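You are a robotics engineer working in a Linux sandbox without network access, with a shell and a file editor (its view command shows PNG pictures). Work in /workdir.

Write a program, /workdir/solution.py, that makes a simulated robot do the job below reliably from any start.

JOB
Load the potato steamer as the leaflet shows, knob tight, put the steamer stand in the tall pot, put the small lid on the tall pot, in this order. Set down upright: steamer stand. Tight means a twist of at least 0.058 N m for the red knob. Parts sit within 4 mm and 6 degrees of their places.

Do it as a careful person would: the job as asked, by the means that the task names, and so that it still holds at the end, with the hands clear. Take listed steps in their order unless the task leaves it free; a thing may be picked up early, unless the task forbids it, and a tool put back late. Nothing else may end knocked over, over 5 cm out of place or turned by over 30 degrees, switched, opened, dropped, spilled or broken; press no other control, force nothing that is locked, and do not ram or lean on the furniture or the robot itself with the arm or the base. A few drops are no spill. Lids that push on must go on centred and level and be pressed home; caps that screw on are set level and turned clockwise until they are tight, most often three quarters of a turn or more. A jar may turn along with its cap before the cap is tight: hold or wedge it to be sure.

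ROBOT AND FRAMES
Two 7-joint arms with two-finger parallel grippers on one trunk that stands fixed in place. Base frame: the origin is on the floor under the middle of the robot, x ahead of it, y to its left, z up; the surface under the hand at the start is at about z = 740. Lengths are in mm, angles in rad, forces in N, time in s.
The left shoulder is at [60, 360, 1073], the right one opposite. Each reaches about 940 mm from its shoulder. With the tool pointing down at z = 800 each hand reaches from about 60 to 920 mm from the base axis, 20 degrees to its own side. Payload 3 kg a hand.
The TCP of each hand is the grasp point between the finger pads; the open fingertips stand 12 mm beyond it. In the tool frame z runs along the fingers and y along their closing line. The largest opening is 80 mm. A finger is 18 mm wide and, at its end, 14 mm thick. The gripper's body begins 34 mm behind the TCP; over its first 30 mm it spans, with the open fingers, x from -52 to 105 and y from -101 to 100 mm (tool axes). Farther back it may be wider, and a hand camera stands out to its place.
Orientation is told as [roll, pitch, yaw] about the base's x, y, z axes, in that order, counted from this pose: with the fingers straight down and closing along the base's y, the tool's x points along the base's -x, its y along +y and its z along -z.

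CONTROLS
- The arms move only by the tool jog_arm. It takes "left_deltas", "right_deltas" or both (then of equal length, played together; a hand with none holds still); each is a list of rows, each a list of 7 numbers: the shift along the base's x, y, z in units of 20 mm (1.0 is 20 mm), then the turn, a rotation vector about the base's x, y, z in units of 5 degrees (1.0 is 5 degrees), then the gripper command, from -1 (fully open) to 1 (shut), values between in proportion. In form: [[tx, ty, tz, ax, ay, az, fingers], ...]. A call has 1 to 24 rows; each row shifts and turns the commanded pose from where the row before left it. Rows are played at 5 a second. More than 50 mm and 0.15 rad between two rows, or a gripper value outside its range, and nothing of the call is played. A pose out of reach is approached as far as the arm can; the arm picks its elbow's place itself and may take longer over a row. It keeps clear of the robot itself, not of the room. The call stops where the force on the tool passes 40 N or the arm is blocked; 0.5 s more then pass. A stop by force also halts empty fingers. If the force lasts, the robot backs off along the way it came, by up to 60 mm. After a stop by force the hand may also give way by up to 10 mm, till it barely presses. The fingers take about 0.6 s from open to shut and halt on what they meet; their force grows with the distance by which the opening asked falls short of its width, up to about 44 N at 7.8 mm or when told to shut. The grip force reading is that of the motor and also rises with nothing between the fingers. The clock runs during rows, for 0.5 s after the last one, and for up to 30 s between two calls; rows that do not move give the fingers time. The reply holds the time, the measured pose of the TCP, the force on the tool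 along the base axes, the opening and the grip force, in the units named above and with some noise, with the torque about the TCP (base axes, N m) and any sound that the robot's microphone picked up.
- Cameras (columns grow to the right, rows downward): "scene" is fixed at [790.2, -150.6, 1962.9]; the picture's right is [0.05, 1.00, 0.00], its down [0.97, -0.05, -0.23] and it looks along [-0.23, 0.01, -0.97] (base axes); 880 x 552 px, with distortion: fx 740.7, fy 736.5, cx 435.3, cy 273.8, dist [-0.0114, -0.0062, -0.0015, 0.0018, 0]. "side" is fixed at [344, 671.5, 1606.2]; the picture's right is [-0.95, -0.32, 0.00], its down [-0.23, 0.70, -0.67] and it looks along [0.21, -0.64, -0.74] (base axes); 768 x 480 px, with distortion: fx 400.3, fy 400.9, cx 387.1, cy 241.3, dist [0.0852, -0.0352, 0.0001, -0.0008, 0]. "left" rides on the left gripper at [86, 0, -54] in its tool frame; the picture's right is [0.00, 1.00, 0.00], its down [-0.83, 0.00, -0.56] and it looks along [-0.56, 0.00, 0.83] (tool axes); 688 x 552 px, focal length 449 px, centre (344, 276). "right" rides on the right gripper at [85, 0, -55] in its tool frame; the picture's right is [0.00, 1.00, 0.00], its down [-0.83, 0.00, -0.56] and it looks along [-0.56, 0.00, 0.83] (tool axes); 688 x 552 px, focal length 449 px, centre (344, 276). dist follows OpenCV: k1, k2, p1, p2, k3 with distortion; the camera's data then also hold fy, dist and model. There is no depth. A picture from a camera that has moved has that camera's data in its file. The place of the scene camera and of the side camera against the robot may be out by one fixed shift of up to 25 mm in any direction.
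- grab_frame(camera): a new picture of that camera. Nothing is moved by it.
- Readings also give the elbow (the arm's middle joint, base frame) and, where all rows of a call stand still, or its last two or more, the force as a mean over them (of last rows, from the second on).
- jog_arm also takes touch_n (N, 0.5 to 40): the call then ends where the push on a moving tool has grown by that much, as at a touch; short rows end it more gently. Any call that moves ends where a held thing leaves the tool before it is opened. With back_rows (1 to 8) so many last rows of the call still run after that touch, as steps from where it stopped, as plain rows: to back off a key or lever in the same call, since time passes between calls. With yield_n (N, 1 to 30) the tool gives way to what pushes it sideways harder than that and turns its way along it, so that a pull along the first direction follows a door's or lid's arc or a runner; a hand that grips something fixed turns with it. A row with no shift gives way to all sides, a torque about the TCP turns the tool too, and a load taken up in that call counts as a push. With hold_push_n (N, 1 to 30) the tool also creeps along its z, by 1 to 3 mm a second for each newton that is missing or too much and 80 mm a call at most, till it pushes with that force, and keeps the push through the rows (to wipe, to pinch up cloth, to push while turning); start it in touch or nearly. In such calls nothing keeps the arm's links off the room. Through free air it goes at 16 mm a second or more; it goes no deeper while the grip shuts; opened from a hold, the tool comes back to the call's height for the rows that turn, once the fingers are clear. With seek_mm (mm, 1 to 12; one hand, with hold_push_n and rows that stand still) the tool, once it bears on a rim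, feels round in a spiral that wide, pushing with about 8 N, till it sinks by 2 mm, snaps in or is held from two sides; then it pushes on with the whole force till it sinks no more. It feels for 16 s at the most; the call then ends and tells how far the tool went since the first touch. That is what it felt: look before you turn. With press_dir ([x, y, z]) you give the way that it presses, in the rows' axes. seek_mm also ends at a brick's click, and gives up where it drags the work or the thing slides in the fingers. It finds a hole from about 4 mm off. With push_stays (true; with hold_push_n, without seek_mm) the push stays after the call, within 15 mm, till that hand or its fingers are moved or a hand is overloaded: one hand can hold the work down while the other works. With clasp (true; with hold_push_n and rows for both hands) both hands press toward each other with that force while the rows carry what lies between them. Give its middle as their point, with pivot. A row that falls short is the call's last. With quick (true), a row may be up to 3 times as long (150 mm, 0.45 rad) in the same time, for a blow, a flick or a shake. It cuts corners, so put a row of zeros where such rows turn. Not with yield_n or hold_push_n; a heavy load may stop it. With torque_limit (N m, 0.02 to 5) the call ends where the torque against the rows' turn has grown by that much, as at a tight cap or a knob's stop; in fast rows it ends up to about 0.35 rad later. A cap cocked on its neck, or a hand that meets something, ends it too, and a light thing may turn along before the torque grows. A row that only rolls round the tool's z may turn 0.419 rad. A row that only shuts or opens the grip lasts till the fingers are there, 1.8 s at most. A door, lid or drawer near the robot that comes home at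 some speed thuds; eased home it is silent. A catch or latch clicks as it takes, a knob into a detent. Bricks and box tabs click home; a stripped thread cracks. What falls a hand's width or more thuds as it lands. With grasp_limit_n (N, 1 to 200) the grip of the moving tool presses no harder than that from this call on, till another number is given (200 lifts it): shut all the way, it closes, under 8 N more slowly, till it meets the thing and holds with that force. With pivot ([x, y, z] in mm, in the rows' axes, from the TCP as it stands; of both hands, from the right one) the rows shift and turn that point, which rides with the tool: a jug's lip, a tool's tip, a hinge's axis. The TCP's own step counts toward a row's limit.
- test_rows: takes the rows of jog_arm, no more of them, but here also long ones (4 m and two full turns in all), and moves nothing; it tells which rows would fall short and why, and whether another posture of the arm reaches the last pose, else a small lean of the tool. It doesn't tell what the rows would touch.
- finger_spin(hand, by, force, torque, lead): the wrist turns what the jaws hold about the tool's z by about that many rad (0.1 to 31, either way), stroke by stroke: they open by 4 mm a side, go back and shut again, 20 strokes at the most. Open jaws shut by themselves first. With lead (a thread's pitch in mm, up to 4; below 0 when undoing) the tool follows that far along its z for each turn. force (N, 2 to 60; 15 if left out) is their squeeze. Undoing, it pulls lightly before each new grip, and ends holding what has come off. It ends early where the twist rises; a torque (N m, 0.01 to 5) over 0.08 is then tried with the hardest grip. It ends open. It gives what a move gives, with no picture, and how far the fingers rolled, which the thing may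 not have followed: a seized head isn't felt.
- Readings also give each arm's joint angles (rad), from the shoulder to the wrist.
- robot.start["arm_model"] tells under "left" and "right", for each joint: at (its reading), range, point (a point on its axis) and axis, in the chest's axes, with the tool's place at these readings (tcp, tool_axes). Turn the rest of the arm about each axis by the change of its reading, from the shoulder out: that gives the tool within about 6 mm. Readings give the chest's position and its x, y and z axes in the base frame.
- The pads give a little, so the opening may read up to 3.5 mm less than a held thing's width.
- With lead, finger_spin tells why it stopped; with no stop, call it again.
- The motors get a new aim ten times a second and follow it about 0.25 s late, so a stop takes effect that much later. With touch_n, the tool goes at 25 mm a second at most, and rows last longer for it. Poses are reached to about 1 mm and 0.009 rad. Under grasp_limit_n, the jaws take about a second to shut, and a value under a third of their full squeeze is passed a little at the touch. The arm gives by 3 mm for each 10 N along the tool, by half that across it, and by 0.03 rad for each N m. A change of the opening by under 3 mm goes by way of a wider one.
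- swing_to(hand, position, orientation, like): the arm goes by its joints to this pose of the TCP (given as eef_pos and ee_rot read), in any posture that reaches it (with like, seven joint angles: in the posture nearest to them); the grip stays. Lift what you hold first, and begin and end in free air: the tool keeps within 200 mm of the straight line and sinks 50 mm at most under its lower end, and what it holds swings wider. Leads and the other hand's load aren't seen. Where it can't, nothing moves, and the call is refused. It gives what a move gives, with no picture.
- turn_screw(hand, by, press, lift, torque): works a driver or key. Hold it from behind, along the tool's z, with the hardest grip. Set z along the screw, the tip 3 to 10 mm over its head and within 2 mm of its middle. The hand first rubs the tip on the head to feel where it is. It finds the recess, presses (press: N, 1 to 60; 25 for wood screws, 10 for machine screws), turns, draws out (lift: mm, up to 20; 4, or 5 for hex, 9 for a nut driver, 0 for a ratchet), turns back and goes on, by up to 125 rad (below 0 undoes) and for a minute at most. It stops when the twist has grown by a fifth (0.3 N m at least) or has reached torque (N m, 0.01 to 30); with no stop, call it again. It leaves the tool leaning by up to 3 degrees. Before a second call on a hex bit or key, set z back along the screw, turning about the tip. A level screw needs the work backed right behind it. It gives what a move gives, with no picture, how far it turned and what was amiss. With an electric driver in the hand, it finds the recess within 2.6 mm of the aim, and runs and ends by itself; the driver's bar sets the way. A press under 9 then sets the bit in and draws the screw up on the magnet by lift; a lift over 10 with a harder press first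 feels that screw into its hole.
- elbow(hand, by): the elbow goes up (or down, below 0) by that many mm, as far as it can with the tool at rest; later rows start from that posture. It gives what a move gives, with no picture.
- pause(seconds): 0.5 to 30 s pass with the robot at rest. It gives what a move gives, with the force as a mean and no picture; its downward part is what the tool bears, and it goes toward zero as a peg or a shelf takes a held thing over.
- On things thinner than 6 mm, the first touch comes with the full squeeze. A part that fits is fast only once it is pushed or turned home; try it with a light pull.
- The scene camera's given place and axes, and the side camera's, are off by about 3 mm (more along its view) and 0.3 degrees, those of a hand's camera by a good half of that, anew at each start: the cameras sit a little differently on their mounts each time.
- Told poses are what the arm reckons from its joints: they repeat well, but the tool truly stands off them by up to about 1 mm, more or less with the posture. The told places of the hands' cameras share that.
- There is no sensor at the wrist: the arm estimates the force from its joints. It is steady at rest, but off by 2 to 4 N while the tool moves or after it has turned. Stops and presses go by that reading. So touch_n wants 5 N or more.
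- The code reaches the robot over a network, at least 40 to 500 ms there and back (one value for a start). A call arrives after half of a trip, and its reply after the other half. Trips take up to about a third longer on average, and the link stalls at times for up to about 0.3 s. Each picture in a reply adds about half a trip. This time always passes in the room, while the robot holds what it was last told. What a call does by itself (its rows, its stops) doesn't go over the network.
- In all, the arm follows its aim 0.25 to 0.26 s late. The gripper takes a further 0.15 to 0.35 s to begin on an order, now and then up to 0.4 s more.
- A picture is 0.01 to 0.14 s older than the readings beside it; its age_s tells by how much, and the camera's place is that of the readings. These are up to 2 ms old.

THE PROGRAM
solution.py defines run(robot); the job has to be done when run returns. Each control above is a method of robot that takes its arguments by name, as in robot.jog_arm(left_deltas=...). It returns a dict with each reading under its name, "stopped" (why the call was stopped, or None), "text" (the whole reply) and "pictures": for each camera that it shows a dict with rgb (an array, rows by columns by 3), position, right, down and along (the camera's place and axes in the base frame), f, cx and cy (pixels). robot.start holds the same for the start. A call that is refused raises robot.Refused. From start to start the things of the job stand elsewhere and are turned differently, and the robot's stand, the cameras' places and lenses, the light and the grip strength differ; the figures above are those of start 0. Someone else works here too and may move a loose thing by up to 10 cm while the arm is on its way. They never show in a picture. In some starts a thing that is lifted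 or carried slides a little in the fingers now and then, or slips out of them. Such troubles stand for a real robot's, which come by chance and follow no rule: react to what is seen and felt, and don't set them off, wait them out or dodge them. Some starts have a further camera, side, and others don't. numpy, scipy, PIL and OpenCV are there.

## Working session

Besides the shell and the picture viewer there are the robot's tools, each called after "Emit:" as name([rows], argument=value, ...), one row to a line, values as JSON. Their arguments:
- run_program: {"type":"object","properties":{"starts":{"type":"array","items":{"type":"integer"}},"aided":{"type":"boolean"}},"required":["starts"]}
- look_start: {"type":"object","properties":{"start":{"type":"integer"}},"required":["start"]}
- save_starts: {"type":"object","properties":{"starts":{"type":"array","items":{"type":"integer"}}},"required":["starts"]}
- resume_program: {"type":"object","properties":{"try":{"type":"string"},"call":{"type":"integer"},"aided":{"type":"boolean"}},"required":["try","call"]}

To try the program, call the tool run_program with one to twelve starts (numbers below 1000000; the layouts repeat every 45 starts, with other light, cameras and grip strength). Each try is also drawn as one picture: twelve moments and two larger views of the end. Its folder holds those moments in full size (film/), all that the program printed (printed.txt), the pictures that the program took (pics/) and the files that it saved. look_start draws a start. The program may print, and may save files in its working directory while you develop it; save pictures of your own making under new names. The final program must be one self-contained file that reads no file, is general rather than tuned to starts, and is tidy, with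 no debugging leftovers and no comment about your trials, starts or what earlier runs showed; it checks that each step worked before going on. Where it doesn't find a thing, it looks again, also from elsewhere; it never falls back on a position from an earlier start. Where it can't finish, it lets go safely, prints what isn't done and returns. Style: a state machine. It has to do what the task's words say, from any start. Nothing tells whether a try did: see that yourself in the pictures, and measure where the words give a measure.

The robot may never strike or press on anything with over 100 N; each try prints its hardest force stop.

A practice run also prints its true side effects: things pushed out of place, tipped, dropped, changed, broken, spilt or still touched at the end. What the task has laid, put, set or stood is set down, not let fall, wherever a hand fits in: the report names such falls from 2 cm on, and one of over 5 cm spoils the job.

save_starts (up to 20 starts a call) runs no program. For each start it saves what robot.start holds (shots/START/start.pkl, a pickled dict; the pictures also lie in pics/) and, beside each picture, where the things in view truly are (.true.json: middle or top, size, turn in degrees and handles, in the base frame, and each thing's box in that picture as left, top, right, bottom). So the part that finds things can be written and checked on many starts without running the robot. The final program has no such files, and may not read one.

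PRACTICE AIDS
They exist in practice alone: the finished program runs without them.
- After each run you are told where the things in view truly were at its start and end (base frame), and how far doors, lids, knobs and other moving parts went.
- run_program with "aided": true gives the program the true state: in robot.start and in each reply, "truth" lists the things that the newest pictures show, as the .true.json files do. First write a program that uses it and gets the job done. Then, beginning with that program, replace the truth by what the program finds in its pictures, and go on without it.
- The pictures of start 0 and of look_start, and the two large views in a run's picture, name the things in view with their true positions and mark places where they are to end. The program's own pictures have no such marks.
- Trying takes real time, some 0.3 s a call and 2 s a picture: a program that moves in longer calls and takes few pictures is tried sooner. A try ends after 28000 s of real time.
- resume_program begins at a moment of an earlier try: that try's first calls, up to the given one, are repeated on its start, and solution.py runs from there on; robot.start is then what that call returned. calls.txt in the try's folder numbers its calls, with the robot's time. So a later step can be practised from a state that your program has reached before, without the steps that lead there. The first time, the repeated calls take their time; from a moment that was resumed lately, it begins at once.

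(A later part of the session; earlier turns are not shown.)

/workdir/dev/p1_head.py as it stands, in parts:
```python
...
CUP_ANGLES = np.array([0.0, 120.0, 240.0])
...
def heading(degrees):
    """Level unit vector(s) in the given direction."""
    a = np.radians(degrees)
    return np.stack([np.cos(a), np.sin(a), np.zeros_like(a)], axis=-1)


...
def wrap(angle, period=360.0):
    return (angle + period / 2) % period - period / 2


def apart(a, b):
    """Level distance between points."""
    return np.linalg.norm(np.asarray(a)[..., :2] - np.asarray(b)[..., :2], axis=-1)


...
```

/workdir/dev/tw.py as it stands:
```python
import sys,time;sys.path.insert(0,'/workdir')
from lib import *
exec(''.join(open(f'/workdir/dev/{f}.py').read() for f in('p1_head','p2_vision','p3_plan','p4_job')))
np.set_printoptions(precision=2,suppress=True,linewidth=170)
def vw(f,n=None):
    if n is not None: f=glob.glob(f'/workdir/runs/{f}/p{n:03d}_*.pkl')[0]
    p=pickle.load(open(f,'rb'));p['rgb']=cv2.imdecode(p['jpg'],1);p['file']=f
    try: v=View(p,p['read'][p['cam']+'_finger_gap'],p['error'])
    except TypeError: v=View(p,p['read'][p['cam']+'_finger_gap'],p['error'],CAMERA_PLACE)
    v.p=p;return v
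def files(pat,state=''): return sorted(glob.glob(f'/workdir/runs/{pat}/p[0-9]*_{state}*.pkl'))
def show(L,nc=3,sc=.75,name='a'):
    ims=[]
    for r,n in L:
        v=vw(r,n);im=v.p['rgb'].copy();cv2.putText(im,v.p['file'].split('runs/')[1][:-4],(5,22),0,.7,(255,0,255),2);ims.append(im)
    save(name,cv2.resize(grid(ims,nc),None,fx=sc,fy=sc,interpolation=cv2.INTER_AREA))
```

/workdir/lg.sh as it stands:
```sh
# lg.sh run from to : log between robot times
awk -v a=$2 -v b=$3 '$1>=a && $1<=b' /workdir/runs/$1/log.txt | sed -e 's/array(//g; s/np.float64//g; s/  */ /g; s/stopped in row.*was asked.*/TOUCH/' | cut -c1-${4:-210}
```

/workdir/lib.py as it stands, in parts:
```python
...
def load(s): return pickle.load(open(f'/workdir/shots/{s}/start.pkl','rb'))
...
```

```bash
cd /workdir && grep find_pot\  runs/012_start0/log.txt | sed -e 's/array(//g; s/np.float64//g; s/  */ /g' | cut -c1-200; grep stock runs/012_start0/log.txt | sed -e 's/array(//g; s/  */ /g; s/.*{.left/left/' | uniq | head -4; sh lg.sh 012_start0 10 62 200 | grep -v "move\|look"
```

```text
 505.7 find_pot [ 549. -469.6 740. ] [([ 547.4, -470.3, 740.3]), 0.96, (140.0), (0.0), 'err', [-1.6, -0.3]))]
 529.6 find_pot [ 547.4 -470.3 740.3] []
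 565.9 find_pot [ 549.2 -469.1 740. ] [([ 547.5, -470.5, 739.9]), 0.96, (140.0), (0.0), 'err', [-1.5, -0.5]))]
 589.7 find_pot [ 547.5 -470.5 739.9] []
left': [0.4, 1.9, 0.5, 0. , 0. , 2. ]), 'right': [ 1. , 1.7, -1.4, 0. , 0. , -1.9])}
left': [ 0.4, 1.9, 0.5, -5.6, 1.9, 2. ]), 'right': [ 1. , 1.7, -1.4, -0.4, 0.2, -1.9])}
 10.3 stock [] 9.0 785.003956519992 0 [([602., 11.]), 0.85), ([ 549., -469.]), 0.94), ([ 705., -189.]), 0.88), ([428., 47.]), 0.88), ([469., 192.]), 0.77), ([680., 184.]), 0.71), ([512., 361.]), 0.69)
 10.3 == CALIBRATE (0, 9, False, False)
 25.5 find_bare_stand [601.9 10.5 740.1] [([602.7, 8.6, 740.2]), 0.9, (0.0), (0.0), 'err', [-0.3, 0.6]))]
 34.2 find_bare_stand [602.7 8.6 740.2] [([603.5, 10.1, 740.3]), 0.87, (0.0), (0.0), 'err', [0.5, 2.1]))]
 39.7 find_bare_stand [603.5 10.1 740.3] [([602.1, 7.3, 740.2]), 0.92, (0.0), (0.0), 'err', [-0.9, -0.7]))]
 39.7 == TAKE_PLATE (0, 9, False, False)
 42.6 find_plates [679.7 183.5 744.9] [([680.8, 182.7, 744.8]), 0.71, (53.5), (0.5), 'err', [-0.2, -0.3]))]
 46.0 feel l 5 [680.9 182.5 783. -0.2 45.2 49.7] F [1.3, -0.7, -0.1] -0.17 gap 50.0 0.1 [ 14 57 -11 76 45 83 35] 
 47.4 grip l 2 [680.9 182. 782.9 0.1 44.8 50. ] F [1.3, -0.3, -0.2] -0.2 gap 17.0 43.8 [ 14 57 -11 76 45 82 35] 
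 47.4 plan Plan(cost=(-0.3742664935424803), hand='left', take=[680.6, 183. , 782.8, 0. , 45. , 50. ]), leave=[602.8, 8.7, 798. , 0. , 45. , 56.5]), opening=50)
 47.4 == THREAD_PLATE (0, 9, False, False)
 50.0 held [-27.2 -0.4 26.7] -> [-29. -0.1 27.7] [ 6.1 -1.3 -7. ] 0.54
 50.0 find_bare_stand [602.8 8.7 740. ] [([602. , 7.6, 740.1]), 0.92, (-0.0), (0.0), 'err', [-1. , -0.4]))]
 60.5 feel l 29 [601.4 7.2 801.7 -0.1 46. 56.7] F [-0.1, -0.6, -0.6] -0.09 gap 16.3 44.1 [28 46 -6 94 56 65 43] 
```

```bash
cd /workdir && cat > dev/t4.py <<'E'
exec(open('/workdir/dev/tw.py').read())
def ld(f): return pickle.load(open(f,'rb'))
def tr(p,n): return [t for t in p['truth'] if n in t['name']]
for run in sys.argv[1:]:
  F=files(run)
  for a,b in zip(F,F[1:]):
    if 'SEAT' in a and 'INSPECT_STAND' in b:
        v=vw(a);q=ld(b)
        P=min(tr(v.p,'scrub'),key=lambda t:np.linalg.norm(t['centre']-v.tcp));inh=(P['centre']-v.tcp)@v.tool
        rot=np.degrees(v.p['read'][v.p['cam']+'_ee_rot'])
        pl=max(tr(q,'plate'),key=lambda t:t['centre'][2]);tcp=np.array(v.tcp)
        cups=np.array(pl['centre'])+43*heading(pl['yaw']+90+CUP_ANGLES);c=cups[np.argmin(apart(cups,tcp))]
        Q=min([t for t in tr(q,'scrub') if t['centre'][2]>pl['centre'][2]-15],key=lambda t:apart(t['centre'],c))
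        d=(np.array(Q['centre'])-c);h=heading(rot[2]);l=heading(rot[2]+90)
        print(a[18:30],v.p['tiers'],v.p['cam'][0],rot[1:].round(),'inhand',inh.round(1),'gap',v.gap,'relyaw',round(wrap(P['yaw']-rot[2],180)),'-> fwd,left',round(d@h,1),round(d@l,1),'z',round(Q['centre'][2]-pl['foot_top_z'][0],1),'tilt',Q['tilt'],'ry',round(wrap(Q['yaw']-rot[2],180)))
E
python3 dev/t4.py 012_start0 012_start1 012_start4 012_start6
```

```text
start0/p012_ 1 l [15. 30.] inhand [-3.2 -0.2  5.5] gap 29.6 relyaw -31 -> fwd,left -1.7 -0.9 z 17.0 tilt 18 ry -33
start0/p023_ 1 r [-15. 140.] inhand [ 4.8  1.  15.7] gap 30.9 relyaw 77 -> fwd,left -0.2 0.6 z 16.0 tilt 43 ry 77
start0/p026_ 1 l [  25. -120.] inhand [-3.7 -0.3  5.6] gap 33.0 relyaw 87 -> fwd,left 0.7 -1.7 z 17.0 tilt 0 ry 87
start0/p033_ 2 l [  15. -100.] inhand [-3.3 -0.7  5.9] gap 30.8 relyaw -49 -> fwd,left -0.4 -0.3 z 18.0 tilt 2 ry -48
start0/p036_ 2 l [15. 20.] inhand [-2.4 -0.1  5.7] gap 30.4 relyaw -46 -> fwd,left 2.7 1.5 z 17.0 tilt 0 ry -45
start0/p040_ 2 r [ 25. 140.] inhand [2.  0.1 9.2] gap 29.1 relyaw 7 -> fwd,left -0.7 0.5 z 17.0 tilt 0 ry 7
start0/p046_ 3 l [ 15. -90.] inhand [-4.1  0.8  6.7] gap 31.3 relyaw 59 -> fwd,left -1.0 2.2 z 17.0 tilt 16 ry 59
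start0/p050_ 3 r [ 25. 110.] inhand [ 1.5 -0.4  9.2] gap 29.2 relyaw 12 -> fwd,left -0.1 -0.7 z 17.0 tilt 0 ry 13
start0/p054_ 3 r [ 35. 140.] inhand [1.6 0.2 8.7] gap 33.0 relyaw 82 -> fwd,left 3.8 1.0 z 17.0 tilt 19 ry 76
start1/p009_ 1 l [15. 20.] inhand [ 0.1 -0.4  7.2] gap 29.4 relyaw -30 -> fwd,left 2.2 3.6 z 17.0 tilt 14 ry -31
start1/p012_ 1 l [ 25. -10.] inhand [-1.7 -0.4  7.3] gap 29.2 relyaw 16 -> fwd,left 0.7 -3.3 z 17.0 tilt 19 ry 14
start1/p016_ 1 r [ 25. 130.] inhand [-0.3 -0.4  9.5] gap 32.4 relyaw -86 -> fwd,left -0.9 0.8 z 17.0 tilt 0 ry -88
start1/p022_ 2 r [ 25. -20.] inhand [0.1 0.9 8.7] gap 32.0 relyaw 63 -> fwd,left -1.4 0.5 z 17.0 tilt 1 ry 63
start1/p026_ 2 l [15. 10.] inhand [0.4 0.3 7.4] gap 32.2 relyaw 66 -> fwd,left 0.5 1.5 z 17.0 tilt 0 ry 66
start1/p029_ 2 r [ 15. 130.] inhand [-1.1  0.1  8. ] gap 29.7 relyaw -33 -> fwd,left 1.7 1.2 z 17.0 tilt 0 ry -33
start1/p036_ 3 l [  0. -30.] inhand [ 4.  -0.4  5.2] gap 32.4 relyaw -84 -> fwd,left 2.2 -1.5 z 18.0 tilt 16 ry -88
start1/p039_ 3 l [ 15. -10.] inhand [-0.1 -0.6  6.4] gap 32.4 relyaw -73 -> fwd,left -0.2 1.2 z 17.0 tilt 0 ry -73
start1/p042_ 3 l [25. 10.] inhand [-1.4 -1.1  6.9] gap 32.0 relyaw -58 -> fwd,left -2.3 -0.5 z 17.0 tilt 19 ry -57
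start4/p013_ 1 l [15. 20.] inhand [-0.9  1.4  6.5] gap 29.5 relyaw 26 -> fwd,left 0.4 0.4 z 17.0 tilt 1 ry 26
start4/p017_ 1 l [  15. -100.] inhand [0.3 1.  6.9] gap 29.9 relyaw -38 -> fwd,left 1.9 1.2 z 17.0 tilt 0 ry -38
start4/p021_ 1 r [ 25. 130.] inhand [-0.1  0.5  7.9] gap 29.6 relyaw -5 -> fwd,left -1.2 -0.3 z 17.0 tilt 0 ry -5
start4/p028_ 2 l [  0. -70.] inhand [-0.2  0.3  7.2] gap 30.0 relyaw 35 -> fwd,left 0.2 -1.7 z 17.0 tilt 0 ry 35
start4/p031_ 2 l [ -15. -170.] inhand [-1.1  0.6  7.6] gap 30.7 relyaw 49 -> fwd,left -0.1 2.3 z 17.0 tilt 1 ry 49
start4/p035_ 2 r [ 25. 130.] inhand [-1.1  0.9  9.4] gap 31.5 relyaw 60 -> fwd,left 0.8 -0.6 z 17.0 tilt 0 ry 60
start4/p046_ 3 l [ 15. -10.] inhand [-0.4  0.6  6.4] gap 32.1 relyaw -59 -> fwd,left -0.8 -1.4 z 17.0 tilt 0 ry -60
start4/p062_ 3 r [ 15. 120.] inhand [-0.8  0.4  8.5] gap 33.1 relyaw 82 -> fwd,left 1.1 3.4 z 17.0 tilt 44 ry 63
start6/p012_ 1 l [ 15. -21.] inhand [-0.4  0.2  7.7] gap 32.4 relyaw -69 -> fwd,left -0.9 0.2 z 16.0 tilt 0 ry -68
start6/p015_ 1 l [25. 10.] inhand [-1.5  0.1  6.5] gap 30.8 relyaw -49 -> fwd,left 1.0 1.0 z 17.0 tilt 0 ry -49
start6/p018_ 1 r [ 35. 129.] inhand [ 1.3 -0.1  9. ] gap 30.4 relyaw -42 -> fwd,left -0.6 -0.8 z 17.0 tilt 0 ry -41
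start6/p024_ 2 l [15. 10.] inhand [-0.6  0.5  6.3] gap 30.4 relyaw -44 -> fwd,left 0.6 0.7 z 18.0 tilt 2 ry -43
start6/p028_ 2 l [  25. -100.] inhand [-0.5 -0.1  7.7] gap 31.2 relyaw -51 -> fwd,left -0.0 -1.6 z 17.0 tilt 0 ry -54
start6/p031_ 2 r [ 25. 130.] inhand [-0.1 -0.7  8.8] gap 29.2 relyaw 26 -> fwd,left -0.0 -1.2 z 17.0 tilt 0 ry 26
start6/p043_ 3 r [ 15. -10.] inhand [-1.   0.5  8.4] gap 31.2 relyaw -51 -> fwd,left 1.6 -0.4 z 16.0 tilt 0 ry -51
start6/p046_ 3 r [15. 10.] inhand [-0.2  0.1  8.5] gap 29.6 relyaw -33 -> fwd,left -2.1 0.1 z 16.0 tilt 48 ry -29
start6/p061_ 3 l [15. 10.] inhand [-0.8  0.3  7.1] gap 32.4 relyaw -78 -> fwd,left 1.5 -0.3 z 17.0 tilt 0 ry -78
```

```bash
cd /workdir && sed -i "s/'gap',v.gap,/'T',P['tilt'],/" dev/t4.py && python3 dev/t4.py 012_start0 012_start1 012_start4 012_start6 | awk '{print}' | sed -e 's/inhand.*T /T /; s/  */ /g' | awk '{ if ($(NF-2)>5) print "ROLL",$0; else s=s" "$0; }' ; python3 dev/t4.py 012_start0 012_start1 012_start4 012_start6 | sed -e 's/.* T //' | awk '{printf "%s>%s ",$1,$(NF-2)}'; echo; sh lg.sh 012_start1 60 85 190 | grep -v truth; python3 - <<'E'
import pickle,glob
p=pickle.load(open(glob.glob('/workdir/runs/012_start1/p009*')[0],'rb'))
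print([t for t in p['truth'] if 'scrub' in t['name']][0])
E
```

```text
ROLL start0/p012_ 1 l [15. 30.] T 2 relyaw -31 -> fwd,left -1.7 -0.9 z 17.0 tilt 18 ry -33
ROLL start0/p023_ 1 r [-15. 140.] T 38 relyaw 77 -> fwd,left -0.2 0.6 z 16.0 tilt 43 ry 77
ROLL start0/p046_ 3 l [ 15. -90.] T 15 relyaw 59 -> fwd,left -1.0 2.2 z 17.0 tilt 16 ry 59
ROLL start0/p054_ 3 r [ 35. 140.] T 0 relyaw 82 -> fwd,left 3.8 1.0 z 17.0 tilt 19 ry 76
ROLL start1/p009_ 1 l [15. 20.] T 2 relyaw -30 -> fwd,left 2.2 3.6 z 17.0 tilt 14 ry -31
ROLL start1/p012_ 1 l [ 25. -10.] T 0 relyaw 16 -> fwd,left 0.7 -3.3 z 17.0 tilt 19 ry 14
ROLL start1/p036_ 3 l [ 0. -30.] T 15 relyaw -84 -> fwd,left 2.2 -1.5 z 18.0 tilt 16 ry -88
ROLL start1/p042_ 3 l [25. 10.] T 2 relyaw -58 -> fwd,left -2.3 -0.5 z 17.0 tilt 19 ry -57
ROLL start4/p062_ 3 r [ 15. 120.] T 1 relyaw 82 -> fwd,left 1.1 3.4 z 17.0 tilt 44 ry 63
ROLL start6/p046_ 3 r [15. 10.] T 2 relyaw -33 -> fwd,left -2.1 0.1 z 16.0 tilt 48 ry -29
2>18 38>43 1>0 1>2 2>0 1>0 15>16 0>0 0>19 2>14 0>19 1>0 0>1 0>0 2>0 15>16 1>0 2>19 1>1 1>0 1>0 1>0 1>1 0>0 0>0 1>44 0>0 1>0 1>0 0>2 1>0 0>0 1>0 2>48 0>0 
 63.2 move l 9 [712.2 80.7 832.8 0. 15.1 9.9] F [1.6, 1.5, 0.9] -0.09 gap 50.1 0.1 [24 54 -4 70 12 70 26] 
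 63.2 look 8 left
 63.2 find_potatoes [709.8 80.7 756. ] [([710. , 78.9, 756. ]), 0.82, (0.0), (0.0), 'err', [-1. , 0.9]))]
 65.7 move l 2 [713.3 80.3 783.4 -0.1 15.1 9.9] F [0.7, 2.2, 2.3] -0.06 gap 50.1 0.0 [24 59 -3 68 12 67 25] 
 67.7 feel l 5 [712.6 79.2 761.5 0. 14.6 9.9] F [-0.3, -2.0, 1.5] 0.06 gap 50.1 0.1 [24 61 -3 67 12 65 25] 
 70.0 grip l 2 [712.6 79.2 761.5 -0.1 14.6 9.9] F [-1.2, -1.9, 1.3] 0.04 gap 29.4 22.3 [24 61 -3 67 12 65 25] 
 70.0 plan Plan(cost=(0.32021453414276124), hand='left', take=[712.8, 79.3, 761.2, 0. , 15. , 10. ]), leave=[616. , 104.1, 789.3, 0. , 15. , 20. ]), opening=50.0)
 70.0 == SEAT_POTATO (1, 9, False, False)
 72.5 move l 8 [615.5 104.1 954.7 0.2 15.2 20.1] F [1.1, -2.3, 0.3] 0.0 gap 29.4 22.6 [ 26 24 -5 101 13 67 35] 
 72.5 look 9 left
 72.5 find_plates [592.4 66.4 760. ] [([592.6, 66. , 759.5]), 0.77, (58.8), (0.1), 'err', [0.6, 1. ]))]
 75.1 move l 4 [617.2 103. 819.3 0.2 14.8 20. ] F [0.7, -0.9, -3.2] -0.03 gap 29.4 22.1 [ 25 37 -3 103 15 53 32] 
 76.3 move l 2 [616.6 103.5 802.3 -0.4 14.9 19.9] F [2.6, -0.9, 0.4] -0.16 gap 29.4 22.5 [ 25 39 -3 103 15 51 32] 
 78.0 feel l 4 [616.7 103.2 788.6 0.3 15.4 20. ] F [-1.1, -2.5, -1.9] 0.25 gap 29.4 22.4 [ 26 41 -4 101 17 51 31] 
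 81.1 let_go l 6 [616.4 103.1 955.2 0.3 15.3 20. ] F [-2.6, -2.2, -2.6] -0.03 gap 49.5 0.0 [ 27 25 -5 100 13 67 35] 
 81.1 == INSPECT_STAND (1, 8, False, False)
 82.5 move l 2 [635.4 81.5 959.5 0.3 29.7 20.3] F [-1.7, -0.8, -1.9] 0.12 gap 49.5 0.1 [22 37 -3 80 20 87 35] 
 82.5 look 10 left
 82.5 find_plates [592.6 66. 760. ] [([592.4, 66.3, 759.7]), 0.85, (59.7), (0.2), 'err', [0.4, 1.3]))]
 82.5 cups [([614.1, 103.4]), [1.4, 4. ]), 0.85), ([549.4, 66.5]), None, None), ([613.7, 28.9]), None, None)]
 82.5 == TAKE_POTATO (1, 8, False, False)
{'name': 'scrubbed potato', 'centre': [443.0, -60.0, 758.0], 'size': [34.0, 30.0, 28.0], 'yaw': -177.0, 'tilt': 0, 'foot_top_z': [744.0, 772.0]}
```

```bash
cd /workdir && awk '$1>=215 && $1<=226' runs/012_start6/log.txt | sed -e 's/array(//g; s/np.float64//g; s/  */ /g' | cut -c1-260; sh lg.sh 012_start1 395 520 150 | grep -v "truth\|look\|find_" | awk 'NR<22 || NR>38'
```

```text
 218.7 move r 17 [ 349.8 -328.9 1129.8 0.1 0.1 -0. ] F [3.4, 4.9, -0.2] -0.18 gap 50.3 0.1 [ 2 -50 3 153 2 78 4] 
 220.7 move l 7 [459.7 415.5 922.2 -0.3 45.2 -0.2] F [-0.4, 0.0, 6.8] -0.04 gap 49.9 0.0 [ 21 18 -28 121 2 88 -10] 
 220.7 look 33 left
 220.7 find_plates [459. 415. 744.2] [([459.6, 415.2, 743.5]), 0.69, (1.8), (0.3), 'err', [-0.4, 0.2]))]
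 222.2 move l 4 [459.4 414.6 803.4 0.4 45.1 0.3] F [-0.7, -0.2, 5.4] 0.06 gap 49.9 0.0 [ 20 33 -26 121 8 74 -13] 
 223.7 feel l 5 [459.8 415.6 790.3 0.5 44.7 0.4] F [-0.4, 0.9, 1.0] -0.05 gap 49.9 0.0 [ 20 34 -25 121 9 73 -14] stopped in row 5 (left hand): the force on the tool changed by as much as was asked; the commanded pose now lies on the row's line, as far along as
 223.7 !! the fingers met something beside the plate
 223.7 SETBACK
 223.7 == RECOVER (2, 3, False, False)
 225.7 let_go l 6 [459.4 415.3 955.5 -0.2 44.5 -0.1] F [1.4, 0.3, -1.8] -0.12 gap 68.2 0.0 [ 22 14 -29 121 1 91 -9] 
 225.7 == SURVEY (2, 3, False, False)
 395.3 move l 2 [593. 68.5 984.1 -0.1 0.1 67.4] F [1.8, 0.0, -0.7] 0.08 gap 29.0 32.8 [ 52 17 -25 112 9 53 90] 
 395.3 knob z 975.3 tcp [593.2 69. 984. ]
 397.2 move l 2 [593.6 65.3 936.8 -0.2 0.1 67.4] F [-0.4, 0.5, -1.0] 0.06 gap 29.0 32.9 [ 51 21 -23 113 11 48 89] 
 398.3 move l 1 [592.5 65.2 928.5 0. -0.4 66.9] F [0.8, 0.1, -1.3] 0.05 gap 29.0 32.6 [ 51 22 -23 113 11 47 89] 
 401.3 feel l 9 [593.2 65.2 914. 0. 0.2 67.4] F [-0.3, -0.9, 0.9] -0.09 gap 29.0 33.2 [ 50 23 -22 114 12 45 88] TOUCH
 401.3 == TIGHTEN_KNOB (3, 0, False, False)
 404.7 turn_knob l 12 [ 592.7 65.2 913.1 0. 0.2 -213.9] F [-1.9, 3.8, 9.9] 0.34 gap 29.0 32.5 [ 8 23 22 114 -12 45 -177] 
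 406.4 let_go l 2 [ 591.9 65.1 912.8 0.2 -0.1 -214.5] F [-3.8, 4.9, 9.4] 0.46 gap 46.0 0.1 [ 8 23 22 114 -12 45 -178] 
 409.9 grip_knob_anew l 13 [592.1 65.6 911.9 -0.1 0.2 67.6] F [-0.9, -1.5, 0.6] 0.06 gap 46.0 0.0 [ 50 23 -22 114 12 45 88] 
 412.1 grip l 2 [592.3 64.9 911.9 0. 0.2 67.1] F [2.8, -1.2, 0.8] -0.02 gap 29.0 33.0 [ 50 23 -22 114 12 45 88] 
 415.4 turn_knob l 12 [ 593. 64.9 911.1 0.1 0.2 -215.1] F [-1.5, 4.1, 10.4] 0.38 gap 29.0 32.3 [ 8 23 22 114 -12 45 -178] 
 417.1 let_go l 2 [ 592.4 64.8 910.1 0. 0.3 -215.2] F [-4.8, 2.5, 8.5] 0.42 gap 46.0 0.0 [ 8 23 22 114 -12 44 -178] 
 420.6 grip_knob_anew l 13 [591.9 65. 909.9 0. 0.2 68. ] F [-2.2, -0.2, 1.0] -0.1 gap 46.0 0.1 [ 50 24 -23 114 13 45 88] 
 422.3 grip l 2 [592.3 65. 910.2 0. 0.2 67.5] F [1.5, -1.8, 2.0] -0.04 gap 29.4 32.8 [ 50 24 -23 114 13 45 88] 
 425.6 turn_knob l 12 [ 592.2 65.1 909.1 0.1 0.3 -214.6] F [-2.6, 4.3, 10.3] 0.41 gap 29.4 32.6 [ 8 23 22 114 -12 44 -178] 
 427.3 let_go l 2 [ 592.2 65.1 909.2 0.1 0.3 -214.5] F [-4.0, 2.7, 9.3] 0.42 gap 46.5 0.1 [ 8 23 21 114 -12 44 -178] 
 430.8 grip_knob_anew l 13 [591.9 65.2 909. 0.1 0.4 67.7] F [0.8, -0.7, 1.0] -0.01 gap 46.5 0.0 [ 50 24 -23 114 13 45 88] 
 432.6 grip l 2 [592.3 65.3 908.9 0.2 0.4 67.2] F [2.2, 0.2, 1.9] -0.09 gap 29.0 33.5 [ 50 24 -23 114 13 45 87] 
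 435.9 turn_knob l 12 [ 592.1 64.7 908.1 0.2 0.3 -214.8] F [-5.2, 3.3, 9.9] 0.35 gap 29.0 33.2 [ 8 24 22 114 -12 44 -178] 
 437.6 let_go l 2 [ 592.1 64.7 908.1 0.2 0.3 -214.7] F [-4.8, 2.9, 10.0] 0.34 gap 46.0 0.1 [ 8 23 22 114 -12 44 -178] 
 441.2 grip_knob_anew l 13 [592.3 65.3 909. -0.1 0.2 67.5] F [-1.5, 1.7, 0.5] -0.11 gap 46.0 0.1 [ 51 24 -23 114 13 45 88] 
 487.3 turn_knob l 6 [ 591.8 64.4 905.2 0.2 -0.1 -148.6] F [-1.7, 2.4, 12.9] 0.53 gap 29.0 32.9 [ 17 23 13 114 -7 44 -115] 
 490.0 turn_knob l 6 [ 591.5 64.7 904.9 0.1 0.3 -202.9] F [-5.0, 3.0, 13.0] 0.61 gap 29.0 32.6 [ 10 24 20 114 -12 44 -166] 
 492.4 let_go l 2 [ 592.6 64.8 903.6 0.1 0.3 -203. ] F [-5.2, 3.2, 9.2] 0.58 gap 46.0 0.1 [ 10 24 20 114 -12 44 -166] 
 495.9 grip_knob_anew l 13 [592.1 65.7 906. 0.2 0.2 67.9] F [0.5, 0.5, -0.5] -0.04 gap 46.0 0.1 [ 49 24 -21 114 12 45 89] 
 498.2 grip l 2 [592.3 64.9 906. 0.1 0.2 67.5] F [-0.5, 0.7, -0.6] 0.03 gap 29.0 33.1 [ 51 24 -23 114 13 45 88] 
 499.5 tighten_knob l 2 [592.3 64.9 906. 0.2 0.2 67.5] F [-1.2, 1.1, 3.3] -0.02 gap 29.0 33.0 [ 50 24 -23 114 13 45 88] 
 502.4 turn_knob l 6 [592.4 65. 905.4 0. 0. 13.7] F [-3.0, -1.0, 6.8] 0.29 gap 29.0 33.3 [ 42 23 -13 114 7 44 38] 
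 502.4 knob z 898.3 tcp [592.4 65.5 905.6]
 505.1 let_go l 4 [592. 65.5 953.5 0. 0. 13.5] F [-0.8, 0.5, 1.9] -0.06 gap 46.0 0.1 [ 42 18 -14 113 6 49 39] 
 505.1 == INSPECT_STAND (3, 0, True, False)
 507.1 move l 5 [638.3 74.6 960.7 0.1 30.1 13.2] F [-3.0, 1.3, 3.6] 0.05 gap 46.0 0.0 [27 40 -9 75 21 92 28] 
 507.1 cups [([576.7, 105.2]), [0.1, 1.3]), 0.86), ([566.1, 31.5]), [-2.3, -0.5]), 0.83), ([635.2, 59.2]), [-2.3, 1.5]), 0.82)]
 507.1 == TAKE_STAND (3, 0, True, False)
 511.0 move l 11 [ 349.7 381.4 1129.7 -0.1 -0.2 0.2] F [-0.1, 0.6, 3.7] 0.09 gap 46.0 0.1 [ 19 -53 -18 152 -14 80 11] 
 513.9 move r 6 [ 609.8 -365.1 1089.9 -0.2 29.8 0. ] F [2.5, -3.7, -3.5] -0.17 gap 49.7 0.0 [ 8 20 -10 87 2 103 -3] 
 518.3 move r 10 [595. 65. 984. 0.1 8.4 20. ] F [0.2, -2.9, -3.0] -0.07 gap 45.8 0.0 [33 34 6 82 -1 72 19] 
```

```bash
cd /workdir && cat > dev/t5.py <<'E'
# movements of things between pictures
import sys,glob,pickle,numpy as np
for run in sys.argv[1:]:
    last={}
    for f in sorted(glob.glob(f'/workdir/runs/{run}/p[0-9]*.pkl'))[30:37]:
        p=pickle.load(open(f,'rb'))
        print(f.split('/')[-1][:-4],p['read']['t'],[(t['centre'],t['yaw']) for t in p['truth'] if 'plate' in t['name']])
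E
python3 dev/t5.py 012_start6; cat runs/012_start6/printed.txt | head -20; ls runs/012_start6/film
```

```text
p030_TAKE_POTATO 199.2 [([460.0, 415.0, 765.0], -90.0), ([555.0, 51.0, 781.0], -150.0), ([555.0, 52.0, 823.0], -33.0)]
p031_SEAT_POTATO 207.8 [([460.0, 415.0, 765.0], -90.0), ([555.0, 51.0, 781.0], -150.0), ([555.0, 52.0, 823.0], -33.0)]
p032_INSPECT_STAND 214.4 [([460.0, 415.0, 765.0], -90.0), ([555.0, 51.0, 781.0], -150.0), ([555.0, 52.0, 823.0], -33.0)]
p033_TAKE_PLATE 220.7 [([460.0, 415.0, 765.0], -90.0), ([555.0, 51.0, 781.0], -150.0), ([555.0, 52.0, 823.0], -33.0)]
p034_SURVEY 228.5 [([522.0, 429.0, 765.0], -88.0), ([555.0, 51.0, 781.0], -150.0), ([555.0, 52.0, 823.0], -33.0)]
p035_SURVEY 228.5 [([522.0, 429.0, 765.0], -88.0), ([555.0, 51.0, 781.0], -150.0), ([555.0, 52.0, 823.0], -33.0)]
p036_SURVEY 234.9 [([522.0, 429.0, 765.0], -88.0), ([555.0, 51.0, 781.0], -150.0), ([555.0, 52.0, 823.0], -33.0)]
Could not take a plate: the fingers met something beside the plate.
Could not take a potato: the hand does not fit at the potato.
Could not put the stand in the pot: the pot is not where it was expected.
Could not put the stand in the pot: the pot is not where it was expected.
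Could not put the stand in the pot: the pot is not where it was expected.
Could not put the stand in the pot: the pot is not where it was expected.
Could not put the stand in the pot: the pot is not where it was expected.
Could not put the stand in the pot: the pot is not where it was expected.
Not done: stand not in the pot, lid not on the pot.
00_0s.png
01_38s.png
02_78s.png
03_103s.png
04_150s.png
05_188s.png
06_264s.png
07_328s.png
08_469s.png
09_588s.png
10_767s.png
11_819s.png
```

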